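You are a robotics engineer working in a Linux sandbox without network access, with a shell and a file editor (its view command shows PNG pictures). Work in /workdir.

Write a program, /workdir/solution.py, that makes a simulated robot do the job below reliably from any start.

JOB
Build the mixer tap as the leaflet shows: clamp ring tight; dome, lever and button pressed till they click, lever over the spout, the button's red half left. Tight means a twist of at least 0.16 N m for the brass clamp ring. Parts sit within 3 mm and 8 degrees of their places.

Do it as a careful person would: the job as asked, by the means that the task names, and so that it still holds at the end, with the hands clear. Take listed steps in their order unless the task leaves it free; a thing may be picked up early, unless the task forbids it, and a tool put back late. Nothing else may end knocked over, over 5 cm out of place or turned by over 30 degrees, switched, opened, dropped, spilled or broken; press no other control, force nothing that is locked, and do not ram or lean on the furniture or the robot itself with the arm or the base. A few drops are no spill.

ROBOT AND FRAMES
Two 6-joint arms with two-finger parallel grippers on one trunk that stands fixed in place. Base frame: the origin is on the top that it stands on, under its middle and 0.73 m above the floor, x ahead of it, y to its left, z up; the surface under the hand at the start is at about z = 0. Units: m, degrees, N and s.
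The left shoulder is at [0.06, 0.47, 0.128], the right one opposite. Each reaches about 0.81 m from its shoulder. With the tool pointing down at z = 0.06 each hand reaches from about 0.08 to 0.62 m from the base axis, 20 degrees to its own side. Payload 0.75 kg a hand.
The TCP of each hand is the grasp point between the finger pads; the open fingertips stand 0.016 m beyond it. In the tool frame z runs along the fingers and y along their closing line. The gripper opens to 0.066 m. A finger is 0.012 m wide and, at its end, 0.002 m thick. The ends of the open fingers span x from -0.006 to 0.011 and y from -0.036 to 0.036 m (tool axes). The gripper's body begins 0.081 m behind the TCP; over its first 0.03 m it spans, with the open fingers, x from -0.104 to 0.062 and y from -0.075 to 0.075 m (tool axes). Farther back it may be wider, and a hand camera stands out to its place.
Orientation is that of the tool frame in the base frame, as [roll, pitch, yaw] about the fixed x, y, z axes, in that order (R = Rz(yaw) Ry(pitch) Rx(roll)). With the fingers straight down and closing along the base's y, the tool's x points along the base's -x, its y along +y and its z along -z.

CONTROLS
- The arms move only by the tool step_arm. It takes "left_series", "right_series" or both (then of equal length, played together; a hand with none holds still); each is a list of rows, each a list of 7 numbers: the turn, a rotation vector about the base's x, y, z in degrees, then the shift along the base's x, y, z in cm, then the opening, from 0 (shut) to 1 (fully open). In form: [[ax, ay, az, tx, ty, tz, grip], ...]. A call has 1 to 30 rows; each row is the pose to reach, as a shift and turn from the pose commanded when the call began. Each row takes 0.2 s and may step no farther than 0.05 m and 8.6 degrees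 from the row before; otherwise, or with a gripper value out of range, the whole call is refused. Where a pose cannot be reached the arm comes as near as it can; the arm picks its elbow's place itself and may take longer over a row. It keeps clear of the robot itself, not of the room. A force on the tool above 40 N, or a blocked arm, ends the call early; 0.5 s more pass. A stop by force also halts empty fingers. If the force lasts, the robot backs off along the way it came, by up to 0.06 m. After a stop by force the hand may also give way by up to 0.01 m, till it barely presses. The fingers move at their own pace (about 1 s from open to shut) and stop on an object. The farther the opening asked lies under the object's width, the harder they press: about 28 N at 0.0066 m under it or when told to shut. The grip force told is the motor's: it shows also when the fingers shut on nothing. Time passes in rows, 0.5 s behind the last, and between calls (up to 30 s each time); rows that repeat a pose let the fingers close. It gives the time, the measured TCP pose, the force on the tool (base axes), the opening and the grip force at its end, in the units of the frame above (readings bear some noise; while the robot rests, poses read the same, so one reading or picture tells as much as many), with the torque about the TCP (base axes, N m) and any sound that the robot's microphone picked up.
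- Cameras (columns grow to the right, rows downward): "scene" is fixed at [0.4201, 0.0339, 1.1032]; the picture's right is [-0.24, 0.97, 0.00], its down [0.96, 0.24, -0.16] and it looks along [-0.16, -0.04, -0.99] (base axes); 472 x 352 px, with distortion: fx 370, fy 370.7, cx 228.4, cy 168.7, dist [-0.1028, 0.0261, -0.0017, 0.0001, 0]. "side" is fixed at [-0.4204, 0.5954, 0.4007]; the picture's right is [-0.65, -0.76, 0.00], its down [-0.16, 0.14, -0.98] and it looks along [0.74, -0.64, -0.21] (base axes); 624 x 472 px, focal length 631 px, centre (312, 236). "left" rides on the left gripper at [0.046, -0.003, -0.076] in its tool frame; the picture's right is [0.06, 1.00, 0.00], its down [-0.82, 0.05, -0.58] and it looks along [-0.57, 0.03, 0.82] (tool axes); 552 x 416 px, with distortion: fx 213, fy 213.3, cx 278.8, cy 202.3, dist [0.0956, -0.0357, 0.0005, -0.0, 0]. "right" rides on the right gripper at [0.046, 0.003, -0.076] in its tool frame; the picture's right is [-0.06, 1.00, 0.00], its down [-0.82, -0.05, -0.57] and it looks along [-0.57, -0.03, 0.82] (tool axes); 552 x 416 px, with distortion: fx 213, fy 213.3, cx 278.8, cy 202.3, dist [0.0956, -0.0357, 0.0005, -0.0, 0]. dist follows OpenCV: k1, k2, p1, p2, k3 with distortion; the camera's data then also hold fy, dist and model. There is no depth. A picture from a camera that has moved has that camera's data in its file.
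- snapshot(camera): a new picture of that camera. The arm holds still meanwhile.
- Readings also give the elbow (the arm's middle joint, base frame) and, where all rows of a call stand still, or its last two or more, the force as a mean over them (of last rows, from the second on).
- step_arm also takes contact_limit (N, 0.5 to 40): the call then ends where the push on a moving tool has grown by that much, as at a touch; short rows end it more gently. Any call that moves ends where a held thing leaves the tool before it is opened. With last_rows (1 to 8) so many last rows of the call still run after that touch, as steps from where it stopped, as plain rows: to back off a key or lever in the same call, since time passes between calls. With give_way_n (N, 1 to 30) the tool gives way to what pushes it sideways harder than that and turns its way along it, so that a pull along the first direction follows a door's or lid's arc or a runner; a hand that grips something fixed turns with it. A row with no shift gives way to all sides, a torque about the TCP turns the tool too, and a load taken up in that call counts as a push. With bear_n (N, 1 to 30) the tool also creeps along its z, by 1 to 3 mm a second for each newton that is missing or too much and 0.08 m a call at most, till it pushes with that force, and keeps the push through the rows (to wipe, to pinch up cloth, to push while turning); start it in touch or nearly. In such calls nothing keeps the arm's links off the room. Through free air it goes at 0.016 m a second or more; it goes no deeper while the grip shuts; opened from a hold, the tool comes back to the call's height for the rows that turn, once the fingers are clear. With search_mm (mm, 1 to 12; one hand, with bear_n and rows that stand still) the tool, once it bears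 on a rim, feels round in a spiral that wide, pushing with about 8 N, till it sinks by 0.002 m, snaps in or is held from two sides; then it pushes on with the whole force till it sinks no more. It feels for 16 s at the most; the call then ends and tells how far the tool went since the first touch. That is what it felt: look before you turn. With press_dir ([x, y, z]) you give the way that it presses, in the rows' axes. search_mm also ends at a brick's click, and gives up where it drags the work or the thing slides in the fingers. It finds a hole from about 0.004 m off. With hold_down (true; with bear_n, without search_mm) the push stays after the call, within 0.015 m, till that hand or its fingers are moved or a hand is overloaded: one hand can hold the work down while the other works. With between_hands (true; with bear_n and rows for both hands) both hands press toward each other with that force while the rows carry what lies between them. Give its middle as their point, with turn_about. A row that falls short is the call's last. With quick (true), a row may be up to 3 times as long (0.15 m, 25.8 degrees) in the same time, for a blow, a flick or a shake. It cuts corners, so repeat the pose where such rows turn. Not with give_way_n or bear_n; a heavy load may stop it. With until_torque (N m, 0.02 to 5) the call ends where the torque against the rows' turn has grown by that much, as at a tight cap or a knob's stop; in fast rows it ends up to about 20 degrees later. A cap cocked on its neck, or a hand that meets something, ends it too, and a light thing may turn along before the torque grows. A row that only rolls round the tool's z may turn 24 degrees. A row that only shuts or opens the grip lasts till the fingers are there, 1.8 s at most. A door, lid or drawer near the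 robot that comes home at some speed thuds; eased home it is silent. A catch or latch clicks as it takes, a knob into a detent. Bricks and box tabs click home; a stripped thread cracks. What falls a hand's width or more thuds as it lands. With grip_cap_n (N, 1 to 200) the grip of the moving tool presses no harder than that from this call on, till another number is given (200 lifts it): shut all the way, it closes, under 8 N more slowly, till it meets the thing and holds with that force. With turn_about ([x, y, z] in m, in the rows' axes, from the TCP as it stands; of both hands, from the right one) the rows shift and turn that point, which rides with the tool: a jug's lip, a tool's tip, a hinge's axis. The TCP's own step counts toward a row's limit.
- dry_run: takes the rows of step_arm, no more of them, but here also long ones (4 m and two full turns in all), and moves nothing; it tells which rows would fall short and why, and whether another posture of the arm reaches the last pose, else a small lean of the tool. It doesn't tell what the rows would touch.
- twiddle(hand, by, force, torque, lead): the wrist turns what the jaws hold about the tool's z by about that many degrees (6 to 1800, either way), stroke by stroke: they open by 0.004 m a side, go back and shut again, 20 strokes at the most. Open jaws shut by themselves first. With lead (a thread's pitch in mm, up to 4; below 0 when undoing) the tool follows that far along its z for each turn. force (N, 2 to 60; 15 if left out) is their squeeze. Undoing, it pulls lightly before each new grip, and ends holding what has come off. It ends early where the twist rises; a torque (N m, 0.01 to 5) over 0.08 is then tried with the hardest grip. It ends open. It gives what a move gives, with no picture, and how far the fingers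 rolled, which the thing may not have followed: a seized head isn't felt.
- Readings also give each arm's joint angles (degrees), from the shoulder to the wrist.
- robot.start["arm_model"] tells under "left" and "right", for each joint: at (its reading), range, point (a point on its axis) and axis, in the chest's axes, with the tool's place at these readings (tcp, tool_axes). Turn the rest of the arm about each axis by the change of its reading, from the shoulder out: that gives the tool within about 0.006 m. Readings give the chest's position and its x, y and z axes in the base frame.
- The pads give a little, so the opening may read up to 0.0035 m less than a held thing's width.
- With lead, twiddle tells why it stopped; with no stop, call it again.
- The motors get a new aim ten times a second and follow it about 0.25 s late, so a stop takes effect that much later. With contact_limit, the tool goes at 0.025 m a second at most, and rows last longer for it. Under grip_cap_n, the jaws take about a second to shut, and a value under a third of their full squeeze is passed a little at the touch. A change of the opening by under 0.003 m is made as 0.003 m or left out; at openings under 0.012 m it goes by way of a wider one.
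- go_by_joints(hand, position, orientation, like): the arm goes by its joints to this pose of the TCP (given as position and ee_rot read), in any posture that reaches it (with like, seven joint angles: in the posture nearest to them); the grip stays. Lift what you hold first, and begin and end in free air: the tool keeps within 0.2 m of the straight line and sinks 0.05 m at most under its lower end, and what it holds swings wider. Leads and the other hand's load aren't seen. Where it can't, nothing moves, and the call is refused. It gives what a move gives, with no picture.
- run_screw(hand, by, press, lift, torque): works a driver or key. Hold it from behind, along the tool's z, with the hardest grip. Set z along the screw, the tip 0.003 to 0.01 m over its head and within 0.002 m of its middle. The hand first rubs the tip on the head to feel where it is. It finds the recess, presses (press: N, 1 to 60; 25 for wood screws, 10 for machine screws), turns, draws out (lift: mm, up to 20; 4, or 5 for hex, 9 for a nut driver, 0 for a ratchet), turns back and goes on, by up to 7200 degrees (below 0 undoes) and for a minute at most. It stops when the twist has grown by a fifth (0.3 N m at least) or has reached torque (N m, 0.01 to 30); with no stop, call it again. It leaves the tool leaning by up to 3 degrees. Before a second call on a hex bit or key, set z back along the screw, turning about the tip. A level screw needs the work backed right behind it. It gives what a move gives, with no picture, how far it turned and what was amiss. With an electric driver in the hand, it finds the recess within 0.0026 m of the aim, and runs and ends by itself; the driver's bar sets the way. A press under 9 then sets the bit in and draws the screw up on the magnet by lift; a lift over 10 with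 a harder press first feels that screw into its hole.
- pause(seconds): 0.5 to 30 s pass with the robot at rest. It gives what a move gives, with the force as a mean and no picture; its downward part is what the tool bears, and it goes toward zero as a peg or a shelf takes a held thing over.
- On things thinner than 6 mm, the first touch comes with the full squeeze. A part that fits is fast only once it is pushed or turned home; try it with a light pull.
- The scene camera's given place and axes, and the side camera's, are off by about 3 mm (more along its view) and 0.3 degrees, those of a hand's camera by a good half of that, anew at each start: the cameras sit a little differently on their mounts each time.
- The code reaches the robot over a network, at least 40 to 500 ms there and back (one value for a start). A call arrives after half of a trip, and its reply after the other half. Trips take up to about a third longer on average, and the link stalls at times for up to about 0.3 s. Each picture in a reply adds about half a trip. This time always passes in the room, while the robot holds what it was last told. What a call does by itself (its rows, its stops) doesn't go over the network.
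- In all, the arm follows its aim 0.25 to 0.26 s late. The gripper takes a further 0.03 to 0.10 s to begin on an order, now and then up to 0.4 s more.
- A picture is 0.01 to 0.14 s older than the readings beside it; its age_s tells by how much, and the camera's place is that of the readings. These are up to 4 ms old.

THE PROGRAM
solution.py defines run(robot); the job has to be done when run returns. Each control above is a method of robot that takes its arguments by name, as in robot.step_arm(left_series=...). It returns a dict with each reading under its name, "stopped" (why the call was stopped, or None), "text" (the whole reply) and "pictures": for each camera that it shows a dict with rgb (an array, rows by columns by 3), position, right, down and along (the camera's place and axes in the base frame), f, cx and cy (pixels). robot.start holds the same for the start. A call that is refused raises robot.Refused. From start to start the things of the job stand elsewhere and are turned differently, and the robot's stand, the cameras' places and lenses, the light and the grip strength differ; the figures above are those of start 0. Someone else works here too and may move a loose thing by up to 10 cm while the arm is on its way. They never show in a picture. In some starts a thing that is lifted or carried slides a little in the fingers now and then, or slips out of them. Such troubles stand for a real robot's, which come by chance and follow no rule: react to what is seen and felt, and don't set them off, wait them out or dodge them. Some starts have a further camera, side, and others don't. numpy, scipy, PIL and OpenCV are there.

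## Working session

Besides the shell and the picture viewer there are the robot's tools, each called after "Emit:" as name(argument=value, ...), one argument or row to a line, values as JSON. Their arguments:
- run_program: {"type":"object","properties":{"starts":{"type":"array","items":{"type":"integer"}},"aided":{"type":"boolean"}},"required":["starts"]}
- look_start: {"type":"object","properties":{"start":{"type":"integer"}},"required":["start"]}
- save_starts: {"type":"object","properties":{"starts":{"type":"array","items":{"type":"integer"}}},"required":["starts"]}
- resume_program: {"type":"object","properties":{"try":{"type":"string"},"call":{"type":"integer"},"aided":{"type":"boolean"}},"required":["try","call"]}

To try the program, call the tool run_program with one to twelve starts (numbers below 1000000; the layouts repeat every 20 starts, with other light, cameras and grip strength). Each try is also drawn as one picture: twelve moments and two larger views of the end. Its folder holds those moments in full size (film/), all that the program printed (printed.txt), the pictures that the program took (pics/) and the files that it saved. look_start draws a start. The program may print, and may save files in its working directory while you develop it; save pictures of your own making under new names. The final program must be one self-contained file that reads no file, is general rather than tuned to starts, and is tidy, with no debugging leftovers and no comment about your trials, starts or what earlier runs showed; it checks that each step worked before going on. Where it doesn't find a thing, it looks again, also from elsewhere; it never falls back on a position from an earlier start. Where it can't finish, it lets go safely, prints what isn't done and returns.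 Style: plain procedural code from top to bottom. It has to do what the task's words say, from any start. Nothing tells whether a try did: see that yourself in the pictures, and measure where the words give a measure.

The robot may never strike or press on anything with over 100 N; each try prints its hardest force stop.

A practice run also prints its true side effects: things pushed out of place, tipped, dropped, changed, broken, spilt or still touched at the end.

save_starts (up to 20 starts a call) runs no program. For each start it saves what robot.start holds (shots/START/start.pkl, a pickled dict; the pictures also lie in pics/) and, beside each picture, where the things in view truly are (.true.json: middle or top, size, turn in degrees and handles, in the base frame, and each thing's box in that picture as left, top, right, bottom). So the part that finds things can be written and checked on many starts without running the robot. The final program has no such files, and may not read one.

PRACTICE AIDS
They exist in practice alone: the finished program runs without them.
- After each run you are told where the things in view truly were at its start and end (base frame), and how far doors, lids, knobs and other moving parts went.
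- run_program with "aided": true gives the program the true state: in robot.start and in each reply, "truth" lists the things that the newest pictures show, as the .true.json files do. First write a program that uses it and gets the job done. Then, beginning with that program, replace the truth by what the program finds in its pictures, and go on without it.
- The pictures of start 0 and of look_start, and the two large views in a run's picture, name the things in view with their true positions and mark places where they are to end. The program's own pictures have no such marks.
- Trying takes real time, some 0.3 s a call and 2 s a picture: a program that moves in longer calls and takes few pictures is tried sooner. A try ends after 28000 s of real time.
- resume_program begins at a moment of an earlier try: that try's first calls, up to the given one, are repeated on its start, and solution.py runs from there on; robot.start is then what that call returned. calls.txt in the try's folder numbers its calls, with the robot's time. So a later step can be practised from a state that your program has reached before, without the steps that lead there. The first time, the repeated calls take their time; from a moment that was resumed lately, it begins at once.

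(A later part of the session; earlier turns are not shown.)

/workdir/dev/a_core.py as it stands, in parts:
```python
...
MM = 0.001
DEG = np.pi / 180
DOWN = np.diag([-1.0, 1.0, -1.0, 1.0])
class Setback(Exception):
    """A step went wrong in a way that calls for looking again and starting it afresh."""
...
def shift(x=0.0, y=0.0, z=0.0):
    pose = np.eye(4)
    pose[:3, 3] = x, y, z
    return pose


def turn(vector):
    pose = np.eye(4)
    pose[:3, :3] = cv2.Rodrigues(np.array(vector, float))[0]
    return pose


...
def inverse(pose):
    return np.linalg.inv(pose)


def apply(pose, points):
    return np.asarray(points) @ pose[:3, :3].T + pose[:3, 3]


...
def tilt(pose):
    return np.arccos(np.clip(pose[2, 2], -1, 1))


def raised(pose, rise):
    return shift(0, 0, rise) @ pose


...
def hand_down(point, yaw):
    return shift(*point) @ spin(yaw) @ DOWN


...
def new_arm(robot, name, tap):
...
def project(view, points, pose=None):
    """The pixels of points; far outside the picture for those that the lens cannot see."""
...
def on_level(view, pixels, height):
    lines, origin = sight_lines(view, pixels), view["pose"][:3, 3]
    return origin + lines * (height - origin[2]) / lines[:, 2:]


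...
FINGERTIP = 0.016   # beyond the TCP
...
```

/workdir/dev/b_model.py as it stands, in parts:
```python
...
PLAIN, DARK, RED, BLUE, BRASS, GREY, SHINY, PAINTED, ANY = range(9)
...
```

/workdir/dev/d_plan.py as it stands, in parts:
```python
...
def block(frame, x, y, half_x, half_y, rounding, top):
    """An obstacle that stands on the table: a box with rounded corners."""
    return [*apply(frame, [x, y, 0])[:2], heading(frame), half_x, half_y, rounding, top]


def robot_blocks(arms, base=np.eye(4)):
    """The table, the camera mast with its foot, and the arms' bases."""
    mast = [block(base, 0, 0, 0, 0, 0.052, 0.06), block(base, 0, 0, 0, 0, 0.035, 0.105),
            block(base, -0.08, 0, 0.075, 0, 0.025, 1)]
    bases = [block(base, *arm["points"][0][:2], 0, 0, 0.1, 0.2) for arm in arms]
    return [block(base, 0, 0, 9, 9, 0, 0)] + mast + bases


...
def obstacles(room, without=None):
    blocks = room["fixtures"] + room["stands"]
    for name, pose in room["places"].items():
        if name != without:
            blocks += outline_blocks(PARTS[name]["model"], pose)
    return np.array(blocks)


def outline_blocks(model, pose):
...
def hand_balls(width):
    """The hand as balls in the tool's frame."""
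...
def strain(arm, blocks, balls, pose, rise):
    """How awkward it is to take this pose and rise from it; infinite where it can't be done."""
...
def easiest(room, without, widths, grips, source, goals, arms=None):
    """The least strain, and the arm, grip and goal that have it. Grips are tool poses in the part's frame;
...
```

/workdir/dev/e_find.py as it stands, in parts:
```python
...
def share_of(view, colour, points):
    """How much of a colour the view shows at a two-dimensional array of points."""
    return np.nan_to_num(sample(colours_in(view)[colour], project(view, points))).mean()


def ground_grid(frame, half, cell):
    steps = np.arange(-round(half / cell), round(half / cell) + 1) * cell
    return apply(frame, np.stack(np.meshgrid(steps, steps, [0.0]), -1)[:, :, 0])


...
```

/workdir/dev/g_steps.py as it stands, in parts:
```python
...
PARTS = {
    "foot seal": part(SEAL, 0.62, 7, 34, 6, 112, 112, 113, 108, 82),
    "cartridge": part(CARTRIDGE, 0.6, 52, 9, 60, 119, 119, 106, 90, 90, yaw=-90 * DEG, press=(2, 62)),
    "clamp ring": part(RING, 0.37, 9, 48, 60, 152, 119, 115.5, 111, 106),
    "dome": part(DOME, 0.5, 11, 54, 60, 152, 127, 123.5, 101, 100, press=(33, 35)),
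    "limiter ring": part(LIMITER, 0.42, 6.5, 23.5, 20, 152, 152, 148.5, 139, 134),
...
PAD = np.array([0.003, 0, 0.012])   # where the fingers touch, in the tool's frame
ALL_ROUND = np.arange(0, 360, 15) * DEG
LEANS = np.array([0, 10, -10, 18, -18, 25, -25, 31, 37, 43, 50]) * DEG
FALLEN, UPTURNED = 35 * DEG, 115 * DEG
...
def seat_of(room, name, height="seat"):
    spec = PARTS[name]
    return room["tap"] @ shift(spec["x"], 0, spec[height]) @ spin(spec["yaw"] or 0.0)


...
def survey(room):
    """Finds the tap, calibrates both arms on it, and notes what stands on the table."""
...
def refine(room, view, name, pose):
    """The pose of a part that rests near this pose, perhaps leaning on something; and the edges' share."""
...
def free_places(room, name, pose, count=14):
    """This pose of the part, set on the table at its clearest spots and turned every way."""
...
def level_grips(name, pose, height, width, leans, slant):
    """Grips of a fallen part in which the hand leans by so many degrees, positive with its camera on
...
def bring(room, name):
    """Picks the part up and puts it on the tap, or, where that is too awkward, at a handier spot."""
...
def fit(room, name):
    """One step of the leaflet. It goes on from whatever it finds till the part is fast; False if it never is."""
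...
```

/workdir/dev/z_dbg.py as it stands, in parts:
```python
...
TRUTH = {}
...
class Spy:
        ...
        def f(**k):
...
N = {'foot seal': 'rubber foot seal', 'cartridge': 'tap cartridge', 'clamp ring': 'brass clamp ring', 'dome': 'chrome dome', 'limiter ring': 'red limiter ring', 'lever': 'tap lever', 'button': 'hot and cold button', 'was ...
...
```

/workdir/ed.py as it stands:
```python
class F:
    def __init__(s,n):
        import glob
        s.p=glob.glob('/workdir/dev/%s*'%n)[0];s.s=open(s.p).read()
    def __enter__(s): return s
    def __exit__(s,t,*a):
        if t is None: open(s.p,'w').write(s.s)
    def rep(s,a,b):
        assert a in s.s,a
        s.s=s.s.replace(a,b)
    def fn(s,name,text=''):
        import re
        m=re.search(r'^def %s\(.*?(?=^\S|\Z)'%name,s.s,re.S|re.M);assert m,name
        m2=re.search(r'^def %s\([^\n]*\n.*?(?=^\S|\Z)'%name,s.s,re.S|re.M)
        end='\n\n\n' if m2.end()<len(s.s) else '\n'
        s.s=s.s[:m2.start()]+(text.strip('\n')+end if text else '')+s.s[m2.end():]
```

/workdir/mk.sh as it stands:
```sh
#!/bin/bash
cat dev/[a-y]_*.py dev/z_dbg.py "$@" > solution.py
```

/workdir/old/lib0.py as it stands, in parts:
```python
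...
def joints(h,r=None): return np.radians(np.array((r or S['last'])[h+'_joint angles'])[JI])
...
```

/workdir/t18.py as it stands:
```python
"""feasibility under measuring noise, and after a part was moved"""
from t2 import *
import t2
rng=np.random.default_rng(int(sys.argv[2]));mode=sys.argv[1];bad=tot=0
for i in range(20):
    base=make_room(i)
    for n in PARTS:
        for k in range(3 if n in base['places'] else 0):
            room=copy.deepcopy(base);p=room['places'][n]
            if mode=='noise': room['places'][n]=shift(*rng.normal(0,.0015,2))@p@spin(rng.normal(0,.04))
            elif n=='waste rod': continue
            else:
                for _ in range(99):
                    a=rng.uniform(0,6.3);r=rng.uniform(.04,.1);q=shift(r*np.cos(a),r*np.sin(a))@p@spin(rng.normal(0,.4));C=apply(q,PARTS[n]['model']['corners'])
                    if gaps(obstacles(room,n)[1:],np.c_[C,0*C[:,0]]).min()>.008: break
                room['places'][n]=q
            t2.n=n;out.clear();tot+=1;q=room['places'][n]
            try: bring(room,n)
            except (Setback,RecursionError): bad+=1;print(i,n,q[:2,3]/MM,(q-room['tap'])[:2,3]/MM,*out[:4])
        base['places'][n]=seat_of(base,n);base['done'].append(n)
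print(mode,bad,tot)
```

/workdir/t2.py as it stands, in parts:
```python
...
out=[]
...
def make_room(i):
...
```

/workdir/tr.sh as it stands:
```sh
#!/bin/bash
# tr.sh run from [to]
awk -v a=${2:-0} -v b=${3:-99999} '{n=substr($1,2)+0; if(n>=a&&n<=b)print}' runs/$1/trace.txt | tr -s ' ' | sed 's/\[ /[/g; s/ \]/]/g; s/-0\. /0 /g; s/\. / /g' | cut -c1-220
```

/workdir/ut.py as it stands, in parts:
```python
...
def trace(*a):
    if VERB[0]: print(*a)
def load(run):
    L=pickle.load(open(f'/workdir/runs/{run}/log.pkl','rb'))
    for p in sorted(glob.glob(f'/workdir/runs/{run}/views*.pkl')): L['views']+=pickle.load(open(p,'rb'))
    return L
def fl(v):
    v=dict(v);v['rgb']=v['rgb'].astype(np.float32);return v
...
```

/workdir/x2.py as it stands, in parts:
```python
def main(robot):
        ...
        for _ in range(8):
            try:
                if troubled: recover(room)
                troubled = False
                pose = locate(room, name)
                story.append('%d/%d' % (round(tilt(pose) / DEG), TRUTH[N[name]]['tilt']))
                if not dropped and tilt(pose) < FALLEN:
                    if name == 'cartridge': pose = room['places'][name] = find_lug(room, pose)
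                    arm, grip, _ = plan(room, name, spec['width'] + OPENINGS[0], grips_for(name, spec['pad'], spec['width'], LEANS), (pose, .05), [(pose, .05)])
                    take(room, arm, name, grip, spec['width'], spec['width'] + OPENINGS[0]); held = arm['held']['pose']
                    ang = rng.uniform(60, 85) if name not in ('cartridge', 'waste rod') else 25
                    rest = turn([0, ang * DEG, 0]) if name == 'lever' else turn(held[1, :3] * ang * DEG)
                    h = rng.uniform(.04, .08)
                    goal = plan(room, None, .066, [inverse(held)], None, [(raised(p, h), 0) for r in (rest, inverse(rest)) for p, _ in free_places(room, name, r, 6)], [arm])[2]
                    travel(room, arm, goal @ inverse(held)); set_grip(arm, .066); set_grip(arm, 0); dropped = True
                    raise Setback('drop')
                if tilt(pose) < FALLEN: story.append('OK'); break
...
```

```bash
cd /workdir && python3 - <<'E'
from ed import F
with F('d_') as f:
    f.rep('''    troubles = [(stretch - 0.56) / 0.025, (0.02 - near) / 0.01, tilt(pose @ DOWN) / (28 * DEG),
                (60 - joints[4] / DEG) / 20, abs(joints[5]) / (330 * DEG)]''','''    troubles = [(stretch - 0.56) / 0.025, (0.02 - near) / 0.01, (0.007 - near) / 0.002,
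                tilt(pose @ DOWN) / (28 * DEG), (60 - joints[4] / DEG) / 20, abs(joints[5]) / (330 * DEG)]''')
with F('g_') as f:
    f.rep('''OPENINGS = np.array([0.02, 0.008])   # how much wider than a part the fingers open, in the open and in a corner
RELEASE = 0.011   # and to let it go
''','''RELEASE = 0.011   # how much wider than a part the fingers open to let it go
''')
    f.fn('grips_at','')
    f.fn('grips_for','''
def grips_for(name, height, width, leans, yaws=ALL_ROUND):
    """The grips at which no other piece of the part, such as a lever's arm, is in the fingers' way."""
    grips = []
    for lean, yaw in product(leans, yaws):
        grip = hand_down([0, 0, height], yaw) @ turn([0, -lean, 0]) @ shift(*-PAD)
        x, y, z = apply(inverse(grip), PARTS[name]["model"]["edges"][:, :3]).T
        back = FINGERTIP + 2 * MM - z
        if not np.any((np.abs(y) > width / 2 + 0.5 * MM) & (back > 0) & (np.abs(x - PAD[0]) < 7 * MM + 0.45 * back)):
            grips.append(grip)
    return grips
''')
    f.fn('choose_way','''
def easiest_way(room, name, widths, grips, plain, goals):
    """The least strain, the arm, the grip and the goal to move the part with; and whether that is one of
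    these goals and not just a spot on the table, reached by a plain grip, from which it is handier to go on."""
    pose = room["places"][name]
    least, *way = easiest(room, name, widths, grips, (pose, 0.05), goals)
    if least > (10 if tilt(pose) > FALLEN else np.inf if name == "waste rod" else 5):
        ending, arm, grip, _ = easiest(room, name, widths, grips, None, goals)
        places = free_places(room, name, pose if tilt(pose) > FALLEN else np.eye(4), 60) if arm else []
        blocks, balls = obstacles(room, name), hand_balls(0.066)
        onward = np.array([ending + strain(arm, blocks, balls, place @ grip, 0.05) for place, _ in places])
        handy = np.flatnonzero(onward < min(onward.min(initial=np.inf) + 0.8, least - 2.5))
        first, *detour = easiest(room, name, widths, plain, (pose, 0.05), [places[k] for k in handy])
        if first + 2.5 < least:
            return first + 2.5, *detour, False
    return least, *way, True


def choose_way(room, name, height, width, goals):
    """The opening and the easiest way to move the part; in a tight corner with less opening, from more grips."""
    pose = room["places"][name]
    if tilt(pose) < FALLEN:
        grips = plain = grips_for(name, height, width, LEANS)
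        many = grips_for(name, height, width, np.arange(-24, 41, 4) * DEG, np.arange(0, 360, 5) * DEG)
    else:
        leans = (46, 40, 33) if tilt(pose) > 60 * DEG else (33, 20, 10)
        grips = level_grips(name, pose, height, width, leans, 37 if name == "lever" else 12)
        plain = level_grips(name, pose, height, width, (0, 15, -15, 30, -30), 37)
        many = level_grips(name, pose, height, width, range(-40, 50, 5), 50)
    least, best = np.inf, None
    for spare, choice, handicap in ((0.02, plain, 0), (0.008, plain, 1.5), (0.008, many, 1.5)):
        widths = width + np.array([spare, -0.006, RELEASE])
        cost, *way = easiest_way(room, name, widths, grips, choice, goals)
        if cost + handicap < least:
            least, best = cost + handicap, (widths[0], *way)
        if least < 8:
            break
    if best is None:
        raise Setback("no hand can get at it")
    return best
''')
    f.rep('arm, grip, goal, opening, direct = choose_way','opening, arm, grip, goal, direct = choose_way')
with F('a_') as f:
    f.rep('from collections import Counter\n','from collections import Counter\nfrom itertools import product\n')
E
sed -i 's/OPENINGS\[0\]/0.02/g' x2.py
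(python3 t18.py noise 0 > /tmp/a.txt &  python3 t2.py > /tmp/b.txt; wait; cat /tmp/a.txt /tmp/b.txt | cut -c1-250); cat t11.py | head -30
```

```text
9 limiter ring [90.8 12.2] [-144.2   12.2] l 0.8/0 l 0.8/0 l 0.8/0
noise 1 480
0 r 1.6/18 | l 1.4/18 | l 1.6/10 | r 2.0/10 | l 1.6/10 | r 1.8/18 | r 1.9/10 | r 4.8/18 | 3s
1 l 2.5/18 | l 1.0/10 | l 1.3/10 | l 3.4/25 | l 1.3/10 | r 4.9/31 | r 4.8/31 | r 9.2/50 r 9.2/50 r 9.2/50 | 3s
2 l 1.4/0 | l 0.4/0 | l 1.2/10 | r 1.7/10 | l 1.2/0 | r 1.0/10 | r 1.1/0 | r 0.8/0 | 3s
3 l 0.8/10 | l 0.6/0 | l 1.1/10 | r 2.5/10 | l 1.2/10 | r 1.5/10 | r 1.5/10 | r 3.0/18 | 3s
4 l 0.6/0 | l 0.5/0 | l 1.2/10 | r 2.4/18 | l 1.1/10 | r 4.1/25 | l 0.5/0 r 0.7/0 >[100. -60.] l 0.5/0 | r 5.5/37 | 5s
5 l 0.9/10 | l 1.6/10 | l 1.5/10 | r 2.0/10 | l 1.6/10 | r 1.4/10 | r 1.9/10 | r 4.8/18 | 3s
6 l 0.9/10 | l 0.5/0 | l 0.8/0 | r 2.8/10 | l 1.1/10 | r 1.4/10 | r 2.1/10 | r 3.0/18 | 3s
7 l 1.5/10 | l 1.4/18 | l 1.4/10 | r 2.0/10 | l 1.6/10 | r 0.9/18 r 0.9/10 >[ 150. -120.] r 2.0/10 | r 1.7/10 | r 4.8/18 | 4s
8 l 0.8/10 | l 0.4/0 | l 0.9/0 | l 1.4/0 | l 1.2/10 | l 0.5/0 r 0.7/0 >[150.   0.] l 0.6/0 | l 11.7/25 l 0.5/0 r 2.3/0 >[150.   0.] l 0.5/0 | l 5.6/37 | 8s
9 l 0.4/0 | l 0.7/0 | l 1.1/10 | r 1.7/10 | l 0.8/0 l 0.8/0 l 0.8/0 l 6.5/4 >[400.  60.] l 0.9/0 | r 0.7/0 | r 0.9/0 | r 1.3/0 | 8s
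10 l 1.0/10 | l 1.1/10 | l 1.2/10 | r 1.6/10 | l 1.3/10 | r 0.9/10 | r 1.0/0 | r 0.7/0 | 3s
11 l 0.6/0 | l 0.5/0 | l 1.7/18 | r 2.2/10 | l 1.1/10 | r 1.2/10 | l 9.5/0 l 0.5/0 l 9.5/0 l 9.5/0 l 0.5/0 l 9.5/0 l 9.5/0 l 0.5/0 l 6.4/0 | r 3.0/18 | 7s
12 l 0.9/10 | l 0.7/0 | l 1.2/10 | r 1.7/10 | r 0.9/0 | r 1.0/10 | r 5.6/18 l 0.8/10 r 4.3/18 | r 1.3/0 | 5s
13 l 0.9/10 | l 1.0/10 | l 1.2/10 | l 1.7/10 | l 1.3/10 | l 0.6/10 r 0.4/0 >[150.   0.] l 0.9/10 | l 4.8/31 | r 9.2/50 r 9.2/50 r 9.2/50 | 5s
14 r 1.2/10 | l 4.0/25 | l 3.4/25 | r 1.8/10 | r 1.3/10 | r 1.1/10 | r 1.3/10 | r 3.7/10 | 3s
15 l 0.8/10 | l 1.2/10 | l 1.1/10 | l 2.2/18 | l 1.9/10 | r 7.2/37 l 0.5/0 r 0.7/0 >[200. -60.] l 0.7/0 | l 1.7/10 | l 3.6/31 | 4s
16 l 0.9/10 | l 1.6/18 | l 1.5/10 | r 2.0/10 | l 1.7/10 | r 1.2/10 | l 1.7/10 | r 4.8/18 | 3s
17 l 0.9/10 | l 1.4/10 | l 1.7/18 | r 2.0/10 | l 1.6/10 | r 1.4/10 | r 1.7/10 | r 4.8/18 | 3s
18 l 0.8/10 | l 0.5/0 | l 1.1/10 | l 1.6/10 | l 0.9/0 | r 2.5/18 | r 5.9/18 l 0.5/0 r 1.1/0 >[100. -60.] l 0.5/0 | r 5.5/37 | 6s
19 l 0.8/10 | l 0.5/0 | l 1.2/10 | l 1.6/10 | l 0.7/0 | r 3.2/18 | r 3.5/18 | r 5.5/37 | 3s
"""feasibility of righting plans at random fallen poses"""
import t2,ut
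from t2 import *
rng=np.random.default_rng(1);res=Counter();t0=time.time()
def take(room,arm,name,grip,width,o):
    arm['held']=dict(name=name,pose=inverse(grip));arm['width']=width;arm['hp']=room['places'].pop(name)
def put_down(room,arm,goal): room['places'][arm['held']['name']]=goal;arm['held']=None
def put_on(room,arm,goal): put_down(room,arm,goal)
ut.take=take;ut.put_down=put_down;ut.put_on=put_on;ut.held_pose=lambda a:a['hp']
for i in range(0,20):
    room=make_room(i)
    for n in PARTS:
        if n in sys.argv[1:]:
          for rest in PARTS[n]['model']['rests']:
            room['places'].pop(n,None);m=PARTS[n]['model']
            while 1:
                p=apply(room['tap'],[rng.uniform(-.15,.15),rng.uniform(-.35,.1),0])
                pose=shift(*p[:2],float(ground_at(room,p)))@spin(rng.uniform(0,7))@rest_poses(n,[rest])[0]
                if on_even_ground(room,n,pose) and gaps(obstacles(room),carried(np.c_[m['corners'],0*m['corners'][:,0]],pose)).min()>-1e-4: break
            story=[];room['places'][n]=pose;out.clear()
            try:
                for k in range(5):
                    story.append(round(tilt(room['places'][n])/DEG))
                    if story[-1]<35: break
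                    (bring if n=='waste rod' else set_upright)(room,n)
            except Setback as e:
                story.append(str(e)[:9]);print(i,n,story,apply(inverse(room['tap']),p)*1000)
                for a in room['arms']: a['held']=None
            res[n,*story]+=1
        room['places'][n]=seat_of(room,n);room['done'].append(n)
```

```bash
cd /workdir && cat > x4.py <<'E'
def main(robot):
    tap = np.eye(4)
    arms = [new_arm(robot, name, tap) for name in ("left", "right")]
    room = {"robot": robot, "tap": tap, "arms": arms, "fixtures": robot_blocks(arms), "stands": [], "places": {},
            "done": [], "looks": [], "found": [], "times": Counter(), "scene offset": np.eye(4)}
    trace("room", room)
    survey(room)
    for n in ("dome", "lever", "button"): room["fixtures"] += outline_blocks(PARTS[n]["model"], seat_of(room, n))
    trace("STEP", "waste rod")
    print(fit(room, "waste rod"), TRUTH[N["waste rod"]]["centre"])
E
python3 - <<'E'
from ut import *
import itertools
L=load('033_start149');room=L['rooms']['limiter ring'][1];ims=[]
Vs={V['call']:fl(V['view']) for V in L['views']}
def px(c,p):
    v=Vs[c];C=np.array([.075,.005,.07]);uv=project(v,C);r=.075*v['focal'][0]/apply(inverse(v['pose']),C)[2];s=380/(2*r)
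    return uv+(np.array([p[0]%380,p[1]])-190)/s
for z in (.075,.078,.081):
  print(z,[ (apply(inverse(room['tap']),on_level(Vs[c],[px(c,p) for p in ps],z))[:,:2]/MM).round().tolist() for c,ps in ((375,((90,160),(143,94))),(401,((496,155),(468,204))),(404,((944,135),(1030,146))))])
E
```

```text
0.075 [[[-116.0, 15.0], [-117.0, -13.0]], [[-119.0, -9.0], [-118.0, 20.0]], [[-120.0, 12.0], [-120.0, -17.0]]]
0.078 [[[-116.0, 14.0], [-116.0, -14.0]], [[-118.0, -11.0], [-117.0, 16.0]], [[-117.0, 13.0], [-118.0, -16.0]]]
0.081 [[[-115.0, 13.0], [-116.0, -14.0]], [[-117.0, -14.0], [-116.0, 13.0]], [[-114.0, 14.0], [-115.0, -14.0]]]
```

```bash
cd /workdir && python3 - <<'E'
from ed import F
with F('d_') as f:
    f.rep('block(tap, -0.07, 0, 0.052, 0.016, 0, 0.085)','block(tap, -0.07, 0, 0.048, 0.015, 0, 0.082)')
E
cat > /tmp/t.py <<'E'
import sys;sys.path.insert(0,'/workdir')
from t2 import *
import t2
rng=np.random.default_rng(1)
for k in range(8):
    room=make_room(9);t2.n=n='limiter ring'
    for m in list(PARTS)[:4]: room['places'][m]=seat_of(room,m)
    room['fixtures'][:6]=robot_blocks(room['arms'],shift(*rng.normal(0,.004,2)))
    room['places'][n]=shift(*rng.normal(0,.002,2))@room['places'][n];out.clear()
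    try: bring(room,n)
    except Setback: out.append('FAIL')
    print(*out)
E
python3 /tmp/t.py; ./mk.sh x4.py
```

```text
l 0.8/0 l 0.8/0 l 0.8/0 FAIL
l 0.8/0 l 0.8/0 l 0.8/0 l 5.3/0 >[400.  60.] l 0.9/0 |
l 9.2/0 l 0.8/0 l 8.8/0 l 9.2/0 l 0.8/0 l 8.8/0 l 9.2/0 l 0.8/0 l 4.8/0 >[400.  60.] l 0.9/0 |
l 6.8/0 l 0.8/0 l 6.4/0 |
l 5.6/0 l 0.8/0 l 5.2/0 |
l 0.8/0 l 0.8/0 l 0.8/0 l 4.0/4 >[400.  60.] l 0.9/0 |
l 2.6/10 |
l 0.8/0 l 0.8/0 l 0.8/0 l 8.5/4 >[400.  60.] l 0.9/0 |
```

Emit:
run_program(
  starts=[148,149,152,141,153,158,162,165],
  aided=true,
)

```text
start 148: the program ran to its end; ended at 149 s after 88 calls; force stops 0; side effects: none; picture: runs/034_start148/film.png
truly, at the start (base frame, m): rubber foot seal middle [0.295, 0.281, 0.004], turned 111.0 degrees; tap cartridge middle [0.453, 0.263, 0.031], turned -80.0 degrees; red limiter ring middle [0.045, 0.224, 0.005], turned -145.0 degrees; pop-up waste rod middle [0.415, -0.1, 0.049], turned -90.0 degrees; brass clamp ring middle [0.383, 0.277, 0.01], turned 3.0 degrees; chrome dome middle [0.128, -0.033, 0.018], turned 70.0 degrees; tap lever middle [0.265, -0.251, 0.015], turned -33.0 degrees; hot and cold button middle [0.307, -0.112, 0.007], turned 126.0 degrees; mixer tap leaflet middle [0.635, 0.103, 0.133], turned -86.0 degrees
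truly, at the end (base frame, m): rubber foot seal middle [0.295, 0.281, 0.004], turned 111.0 degrees; tap cartridge middle [0.453, 0.263, 0.031], turned -80.0 degrees; red limiter ring middle [0.045, 0.224, 0.005], turned -145.0 degrees; pop-up waste rod middle [0.385, 0.1, 0.063], turned 176.0 degrees; brass clamp ring middle [0.383, 0.277, 0.01], turned 3.0 degrees; chrome dome middle [0.128, -0.033, 0.018], turned 70.0 degrees; tap lever middle [0.265, -0.251, 0.015], turned -33.0 degrees; hot and cold button middle [0.307, -0.112, 0.007], turned 126.0 degrees; mixer tap leaflet middle [0.635, 0.103, 0.133], turned -86.0 degrees
True [0.385, 0.1, 0.063]

start 149: the program ran to its end; ended at 134 s after 79 calls; force stops 0; side effects: none; picture: runs/034_start149/film.png
truly, at the start (base frame, m): rubber foot seal middle [0.38, 0.049, 0.004], turned 6.0 degrees; tap cartridge middle [0.296, 0.155, 0.031], turned -58.0 degrees; red limiter ring middle [0.092, 0.015, 0.005], turned -124.0 degrees; pop-up waste rod middle [0.315, -0.2, 0.049], turned -90.0 degrees; brass clamp ring middle [0.217, 0.18, 0.01], turned -146.0 degrees; chrome dome middle [0.071, -0.24, 0.018], turned -163.0 degrees; tap lever middle [0.415, -0.225, 0.015], turned 54.0 degrees; hot and cold button middle [0.361, -0.041, 0.007], turned 104.0 degrees; mixer tap leaflet middle [0.539, 0.075, 0.133], turned -86.0 degrees
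truly, at the end (base frame, m): rubber foot seal middle [0.38, 0.049, 0.004], turned 6.0 degrees; tap cartridge middle [0.296, 0.155, 0.031], turned -58.0 degrees; red limiter ring middle [0.092, 0.015, 0.005], turned -124.0 degrees; pop-up waste rod middle [0.285, 0.0, 0.063], turned -135.0 degrees; brass clamp ring middle [0.217, 0.18, 0.01], turned -146.0 degrees; chrome dome middle [0.071, -0.24, 0.018], turned -163.0 degrees; tap lever middle [0.415, -0.225, 0.015], turned 54.0 degrees; hot and cold button middle [0.361, -0.041, 0.007], turned 104.0 degrees; mixer tap leaflet middle [0.539, 0.075, 0.133], turned -86.0 degrees
True [0.285, 0.0, 0.063]

start 152: the program ran to its end; ended at 119 s after 76 calls; force stops 0; side effects: none; picture: runs/034_start152/film.png
truly, at the start (base frame, m): rubber foot seal middle [0.14, 0.31, 0.004], turned -37.0 degrees; tap cartridge middle [0.103, 0.171, 0.031], turned 163.0 degrees; red limiter ring middle [0.339, -0.05, 0.005], turned -127.0 degrees; pop-up waste rod middle [0.315, -0.2, 0.049], turned -90.0 degrees; brass clamp ring middle [0.215, 0.228, 0.01], turned 176.0 degrees; chrome dome middle [0.048, -0.184, 0.018], turned 79.0 degrees; tap lever middle [0.221, -0.41, 0.015], turned 19.0 degrees; hot and cold button middle [0.316, -0.23, 0.007], turned 8.0 degrees; mixer tap leaflet middle [0.519, 0.045, 0.133], turned -89.0 degrees
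truly, at the end (base frame, m): rubber foot seal middle [0.14, 0.31, 0.004], turned -37.0 degrees; tap cartridge middle [0.103, 0.171, 0.031], turned 163.0 degrees; red limiter ring middle [0.339, -0.05, 0.005], turned -127.0 degrees; pop-up waste rod middle [0.285, 0.0, 0.063], turned -136.0 degrees; brass clamp ring middle [0.215, 0.228, 0.01], turned 176.0 degrees; chrome dome middle [0.048, -0.184, 0.018], turned 79.0 degrees; tap lever middle [0.221, -0.41, 0.015], turned 19.0 degrees; hot and cold button middle [0.316, -0.23, 0.007], turned 8.0 degrees; mixer tap leaflet middle [0.519, 0.045, 0.133], turned -89.0 degrees
True [0.285, 0.0, 0.063]

start 141: the program ran to its end; ended at 158 s after 88 calls; force stops 0; side effects: none; picture: runs/034_start141/film.png
truly, at the start (base frame, m): rubber foot seal middle [0.534, 0.051, 0.004], turned 113.0 degrees; tap cartridge middle [0.348, 0.382, 0.031], turned 97.0 degrees; red limiter ring middle [0.075, 0.178, 0.005], turned 116.0 degrees; pop-up waste rod middle [0.465, -0.15, 0.049], turned -90.0 degrees; brass clamp ring middle [0.298, 0.276, 0.01], turned -21.0 degrees; chrome dome middle [0.318, -0.115, 0.018], turned 9.0 degrees; tap lever middle [0.466, -0.287, 0.015], turned 71.0 degrees; hot and cold button middle [0.473, -0.095, 0.007], turned -167.0 degrees; mixer tap leaflet middle [0.68, 0.062, 0.133], turned -92.0 degrees
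truly, at the end (base frame, m): rubber foot seal middle [0.534, 0.051, 0.004], turned 113.0 degrees; tap cartridge middle [0.348, 0.382, 0.031], turned 97.0 degrees; red limiter ring middle [0.075, 0.178, 0.005], turned 116.0 degrees; pop-up waste rod middle [0.435, 0.05, 0.063], turned 52.0 degrees; brass clamp ring middle [0.298, 0.276, 0.01], turned -21.0 degrees; chrome dome middle [0.318, -0.115, 0.018], turned 9.0 degrees; tap lever middle [0.466, -0.287, 0.015], turned 71.0 degrees; hot and cold button middle [0.473, -0.095, 0.007], turned -167.0 degrees; mixer tap leaflet middle [0.68, 0.062, 0.133], turned -92.0 degrees
waste rod: the fingers did not get round it
True [0.435, 0.05, 0.063]

start 153: the program ran to its end; ended at 129 s after 73 calls; force stops 0; side effects: none; picture: runs/034_start153/film.png
truly, at the start (base frame, m): rubber foot seal middle [0.374, 0.375, 0.004], turned 131.0 degrees; tap cartridge middle [0.519, 0.362, 0.031], turned 46.0 degrees; red limiter ring middle [0.171, 0.11, 0.005], turned -132.0 degrees; pop-up waste rod middle [0.465, -0.15, 0.049], turned -90.0 degrees; brass clamp ring middle [0.351, 0.229, 0.01], turned 93.0 degrees; chrome dome middle [0.227, -0.046, 0.018], turned 13.0 degrees; tap lever middle [0.467, -0.293, 0.015], turned -76.0 degrees; hot and cold button middle [0.508, 0.012, 0.007], turned -163.0 degrees; mixer tap leaflet middle [0.691, -0.066, 0.133], turned -88.0 degrees
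truly, at the end (base frame, m): rubber foot seal middle [0.374, 0.375, 0.004], turned 131.0 degrees; tap cartridge middle [0.519, 0.362, 0.031], turned 46.0 degrees; red limiter ring middle [0.171, 0.11, 0.005], turned -132.0 degrees; pop-up waste rod middle [0.435, 0.05, 0.063], turned 51.0 degrees; brass clamp ring middle [0.351, 0.229, 0.01], turned 93.0 degrees; chrome dome middle [0.227, -0.046, 0.018], turned 13.0 degrees; tap lever middle [0.467, -0.293, 0.015], turned -76.0 degrees; hot and cold button middle [0.508, 0.012, 0.007], turned -163.0 degrees; mixer tap leaflet middle [0.691, -0.066, 0.133], turned -88.0 degrees
True [0.435, 0.05, 0.063]

start 158: the program ran to its end; ended at 135 s after 75 calls; force stops 0; side effects: none; picture: runs/034_start158/film.png
truly, at the start (base frame, m): rubber foot seal middle [0.141, 0.238, 0.004], turned 142.0 degrees; tap cartridge middle [0.032, 0.248, 0.031], turned -85.0 degrees; red limiter ring middle [0.34, 0.213, 0.005], turned -137.0 degrees; pop-up waste rod middle [0.365, -0.15, 0.049], turned -90.0 degrees; brass clamp ring middle [0.233, 0.241, 0.01], turned 145.0 degrees; chrome dome middle [0.189, -0.089, 0.018], turned -100.0 degrees; tap lever middle [0.255, -0.227, 0.015], turned 106.0 degrees; hot and cold button middle [0.383, -0.09, 0.007], turned 73.0 degrees; mixer tap leaflet middle [0.556, 0.114, 0.133], turned -105.0 degrees
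truly, at the end (base frame, m): rubber foot seal middle [0.141, 0.238, 0.004], turned 142.0 degrees; tap cartridge middle [0.032, 0.248, 0.031], turned -85.0 degrees; red limiter ring middle [0.34, 0.213, 0.005], turned -137.0 degrees; pop-up waste rod middle [0.335, 0.05, 0.063], turned 40.0 degrees; brass clamp ring middle [0.233, 0.241, 0.01], turned 145.0 degrees; chrome dome middle [0.189, -0.089, 0.018], turned -100.0 degrees; tap lever middle [0.255, -0.227, 0.015], turned 106.0 degrees; hot and cold button middle [0.383, -0.09, 0.007], turned 73.0 degrees; mixer tap leaflet middle [0.556, 0.114, 0.133], turned -105.0 degrees
True [0.335, 0.05, 0.063]

start 162: the program ran to its end; ended at 151 s after 77 calls; force stops 0; side effects: none; picture: runs/034_start162/film.png
truly, at the start (base frame, m): rubber foot seal middle [0.091, 0.124, 0.004], turned 138.0 degrees; tap cartridge middle [0.286, 0.096, 0.031], turned -111.0 degrees; red limiter ring middle [0.223, 0.219, 0.005], turned 48.0 degrees; pop-up waste rod middle [0.265, -0.2, 0.049], turned -90.0 degrees; brass clamp ring middle [0.273, 0.329, 0.01], turned -174.0 degrees; chrome dome middle [0.084, -0.167, 0.018], turned 89.0 degrees; tap lever middle [0.228, -0.351, 0.015], turned -117.0 degrees; hot and cold button middle [0.252, -0.274, 0.007], turned 72.0 degrees; mixer tap leaflet middle [0.463, 0.075, 0.133], turned -99.0 degrees
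truly, at the end (base frame, m): rubber foot seal middle [0.091, 0.124, 0.004], turned 138.0 degrees; tap cartridge middle [0.286, 0.096, 0.031], turned -111.0 degrees; red limiter ring middle [0.223, 0.219, 0.005], turned 48.0 degrees; pop-up waste rod middle [0.235, 0.0, 0.063], turned -145.0 degrees; brass clamp ring middle [0.273, 0.329, 0.01], turned -174.0 degrees; chrome dome middle [0.084, -0.167, 0.018], turned 89.0 degrees; tap lever middle [0.228, -0.351, 0.015], turned -117.0 degrees; hot and cold button middle [0.252, -0.274, 0.007], turned 72.0 degrees; mixer tap leaflet middle [0.463, 0.075, 0.133], turned -99.0 degrees
True [0.235, 0.0, 0.063]

start 165: the program ran to its end; ended at 123 s after 69 calls; force stops 0; side effects: none; picture: runs/034_start165/film.png
truly, at the start (base frame, m): rubber foot seal middle [0.445, 0.378, 0.004], turned 38.0 degrees; tap cartridge middle [0.414, 0.165, 0.031], turned -46.0 degrees; red limiter ring middle [0.206, 0.268, 0.005], turned 67.0 degrees; pop-up waste rod middle [0.415, -0.2, 0.049], turned -90.0 degrees; brass clamp ring middle [0.131, 0.124, 0.01], turned 131.0 degrees; chrome dome middle [0.178, -0.218, 0.018], turned -99.0 degrees; tap lever middle [0.454, -0.401, 0.015], turned -35.0 degrees; hot and cold button middle [0.288, -0.145, 0.007], turned -40.0 degrees; mixer tap leaflet middle [0.593, 0.094, 0.133], turned -85.0 degrees
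truly, at the end (base frame, m): rubber foot seal middle [0.445, 0.378, 0.004], turned 38.0 degrees; tap cartridge middle [0.414, 0.165, 0.031], turned -46.0 degrees; red limiter ring middle [0.206, 0.268, 0.005], turned 67.0 degrees; pop-up waste rod middle [0.385, 0.0, 0.063], turned -83.0 degrees; brass clamp ring middle [0.131, 0.124, 0.01], turned 131.0 degrees; chrome dome middle [0.178, -0.218, 0.018], turned -99.0 degrees; tap lever middle [0.454, -0.401, 0.015], turned -35.0 degrees; hot and cold button middle [0.288, -0.145, 0.007], turned -40.0 degrees; mixer tap leaflet middle [0.593, 0.094, 0.133], turned -85.0 degrees
True [0.385, 0.0, 0.063]
```

```bash
cd /workdir && cat > rod.sh <<'E'
for d in runs/$1_*; do awk '/STEP waste/{f=1} f&&/ plan /&&!h{p=$3" lean "$6" yaw "$9} f&&/ held /{h++; if(h<=4){s=$0; sub(/.*ERR/,"",s); sub(/yaw.*tilt/,"t",s); gsub(/ +/," ",s); o=o" |"s}} f&&/ dip /{n++} f&&/ on tap /{t=t" "$4"/"$5} END{print FILENAME, p, o, "dips",n,t}' $d/trace.txt | cut -c15- | sed 's#/trace.txt##'; done
E
bash rod.sh 034; ./tr.sh 034_start141 33 55 | cut -c1-140
```

```text
141 right lean 50.0 yaw 105.0  | [ 0.9 0.7 -0.2] t 0 | [-0.4 0.7 -0.8] t 1 | [-0.4 0.7 -1.2] t 1 | [-0.7 0.6 0.7] t 2 dips 1  0.939/0.0
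148 left lean 37.0 yaw -150.0  | [ 0.4 -1. 0.3] t 1 | [-1.8 -1.4 -0.1] t 1 | [-1.5 -0.8 -0. ] t 1 | [-3. -1.4 -0.1] t 2 dips 1  1.0/0.0
149 right lean 0.0 yaw 0.981  | [ 0.6 -1. -0.4] t 1 | [-0.1 0.1 0.2] t 0 | [ 0.1 -0.7 0.1] t 1 | [ 0.3 -0.1 -0. ] t 2 dips 1  0.986/0.0009
152 right lean 0.0 yaw 0.1801  | [-1.3 -2.2 -0.8] t 1 | [-0.9 -0.8 -0.9] t 3 | [-0.2 -0.7 -0.4] t 1 | [-2.3 -0.5 -0.9] t 1 dips 1  0.995/0.0
153 right lean 50.0 yaw 105.0  | [ 1.7 -0.5 0.7] t 0 | [-0.1 0.5 -0.2] t 1 | [0.8 0.1 0.1] t 1 | [0.7 0.8 0.7] t 0 dips 1  0.998/0.0
158 right lean 37.0 yaw 120.0  | [ 1.1 -1.8 0. ] t 0 | [-0.5 0.8 0.4] t 3 | [-0.2 0.2 -0.1] t 1 | [0.1 0.2 0.4] t 1 dips 1  0.994/0.0
162 right lean 0.0 yaw -0.126  | [ 0.3 1. -0.3] t 1 | [ 0.5 -0.2 -0.6] t 0 | [ 0. 0.3 -0.7] t 1 | [ 1.5 0.4 -0.5] t 1 dips 1  1.0/0.0
165 right lean 18.0 yaw 0.305  | [ 1.1 -0.5 -0.7] t 1 | [0.9 0. 0.1] t 0 | [-0.1 -0.3 -0.2] t 1 | [ 1.6 -0.7 -0. ] t 2 dips 1  0.99/0.0
[33] inspect waste rod 0: 1.59 ERR [-0.3 -1.6 0.] yaw 0 | true [80 -200 4.] tilt 0
[33] STEP waste rod
[33] plan right 0.0 lean 0.0 yaws None 45.0
[35] inspect waste rod 
[35] plan right 0.27 lean 0.0 yaws None -30.0
[37] inspect waste rod 0: 1.58 ERR [-0.4 -0.6 0.] yaw 0 | true [80 -200 4.] tilt 0
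[37] plan right 9.05 lean 50.0 yaws -29.9 105.0
[37] plan right 9.05 lean 50.0 yaws -29.9 105.0
[37] plan right 9.05 lean 50.0 yaws -29.9 105.0
[39] sight 0.97 0.611 ERR [1.8 0.5 -0.] yaw 0 | true [80 -200 4.] tilt 0
[42] sight 0.941 0.694 ERR [2.5 0.4 -0.] yaw 0 | true [80 -200 4.] tilt 0
[45] sight 0.737 0.412 ERR [-4.1 5 -0.1] yaw 0 | true [80 -200 4.] tilt 0
[45] SETBACK waste rod the fingers did not get round it
[47] plan right 0.053 lean 0.0 yaws None -30.0
[49] inspect waste rod 
[49] plan right 0.47 lean 0.0 yaws None 120.0
[51] inspect waste rod 0: 1.37 ERR [0.4 -1.5 0.] yaw 0 | true [80 -200 4.] tilt 0
[51] plan right 9.06 lean 50.0 yaws -29.9 105.0
[51] plan right 9.06 lean 50.0 yaws -29.9 105.0
[51] plan right 9.06 lean 50.0 yaws -29.9 105.0
[53] sight 0.97 0.645 ERR [1.9 0.2 -0.] yaw 0 | true [80 -200 4.] tilt 0
[55] sight 0.945 0.673 ERR [2.4 0.6 -0.] yaw 0 | true [80 -200 4.] tilt 0
```

```bash
cd /workdir && python3 - <<'E'
from ed import F
with F('g_') as f:
    f.rep('''    if name == "waste rod":
        yield from (np.array([*stand[:2], 0.06]) for stand in list(room["stands"]))
    if last is not None:
        yield last
''','''    if last is not None:
        yield last
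    if name == "waste rod":
        yield from (np.array([*stand[:2], 0.06]) for stand in list(room["stands"]))
''')
    f.rep('''    guesses = [pose, shifted] if loose and shown else [pose]
    pose, share = max((refine(room, view, name, guess) for guess in guesses), key=lambda found: found[1])
''','''    pose, share = refine(room, view, name, pose)
    moved = refine(room, view, name, shifted)
    if loose and shown and moved[1] > share + 0.04:
        pose, share = moved
''')
E
python3 - <<'E'
from ut import *
o=[]
for r in sorted(glob.glob('runs/033_*'))[:7]:
    L=load(r[5:]);c0,room=L['rooms']['waste rod'];seat=seat_of(room,'waste rod');knob=ground_grid(raised(seat,.09),.004,.001)
    for V in L['views']:
        if 'arm' not in V or not L['rooms']['dome'][0]<V['call']<=c0: continue
        d=V['view']['pose'][:3,3]-knob[4,4];v=fl(V['view'])
        if abs(d[1])<1.3*abs(d[0]) or np.hypot(*d[:2])<.28*d[2] or np.linalg.norm(d)>.25 or share_of(v,'seen',knob)<.9: continue
        o.append('%.1f/%.1f'%(share_of(v,SHINY,knob),share_of(v,'wood',knob)))
print(Counter(o))
E
./mk.sh
```

```text
Counter({'0.0/0.0': 2, '0.0/1.0': 1, '0.2/0.8': 1, '0.1/1.0': 1})
```

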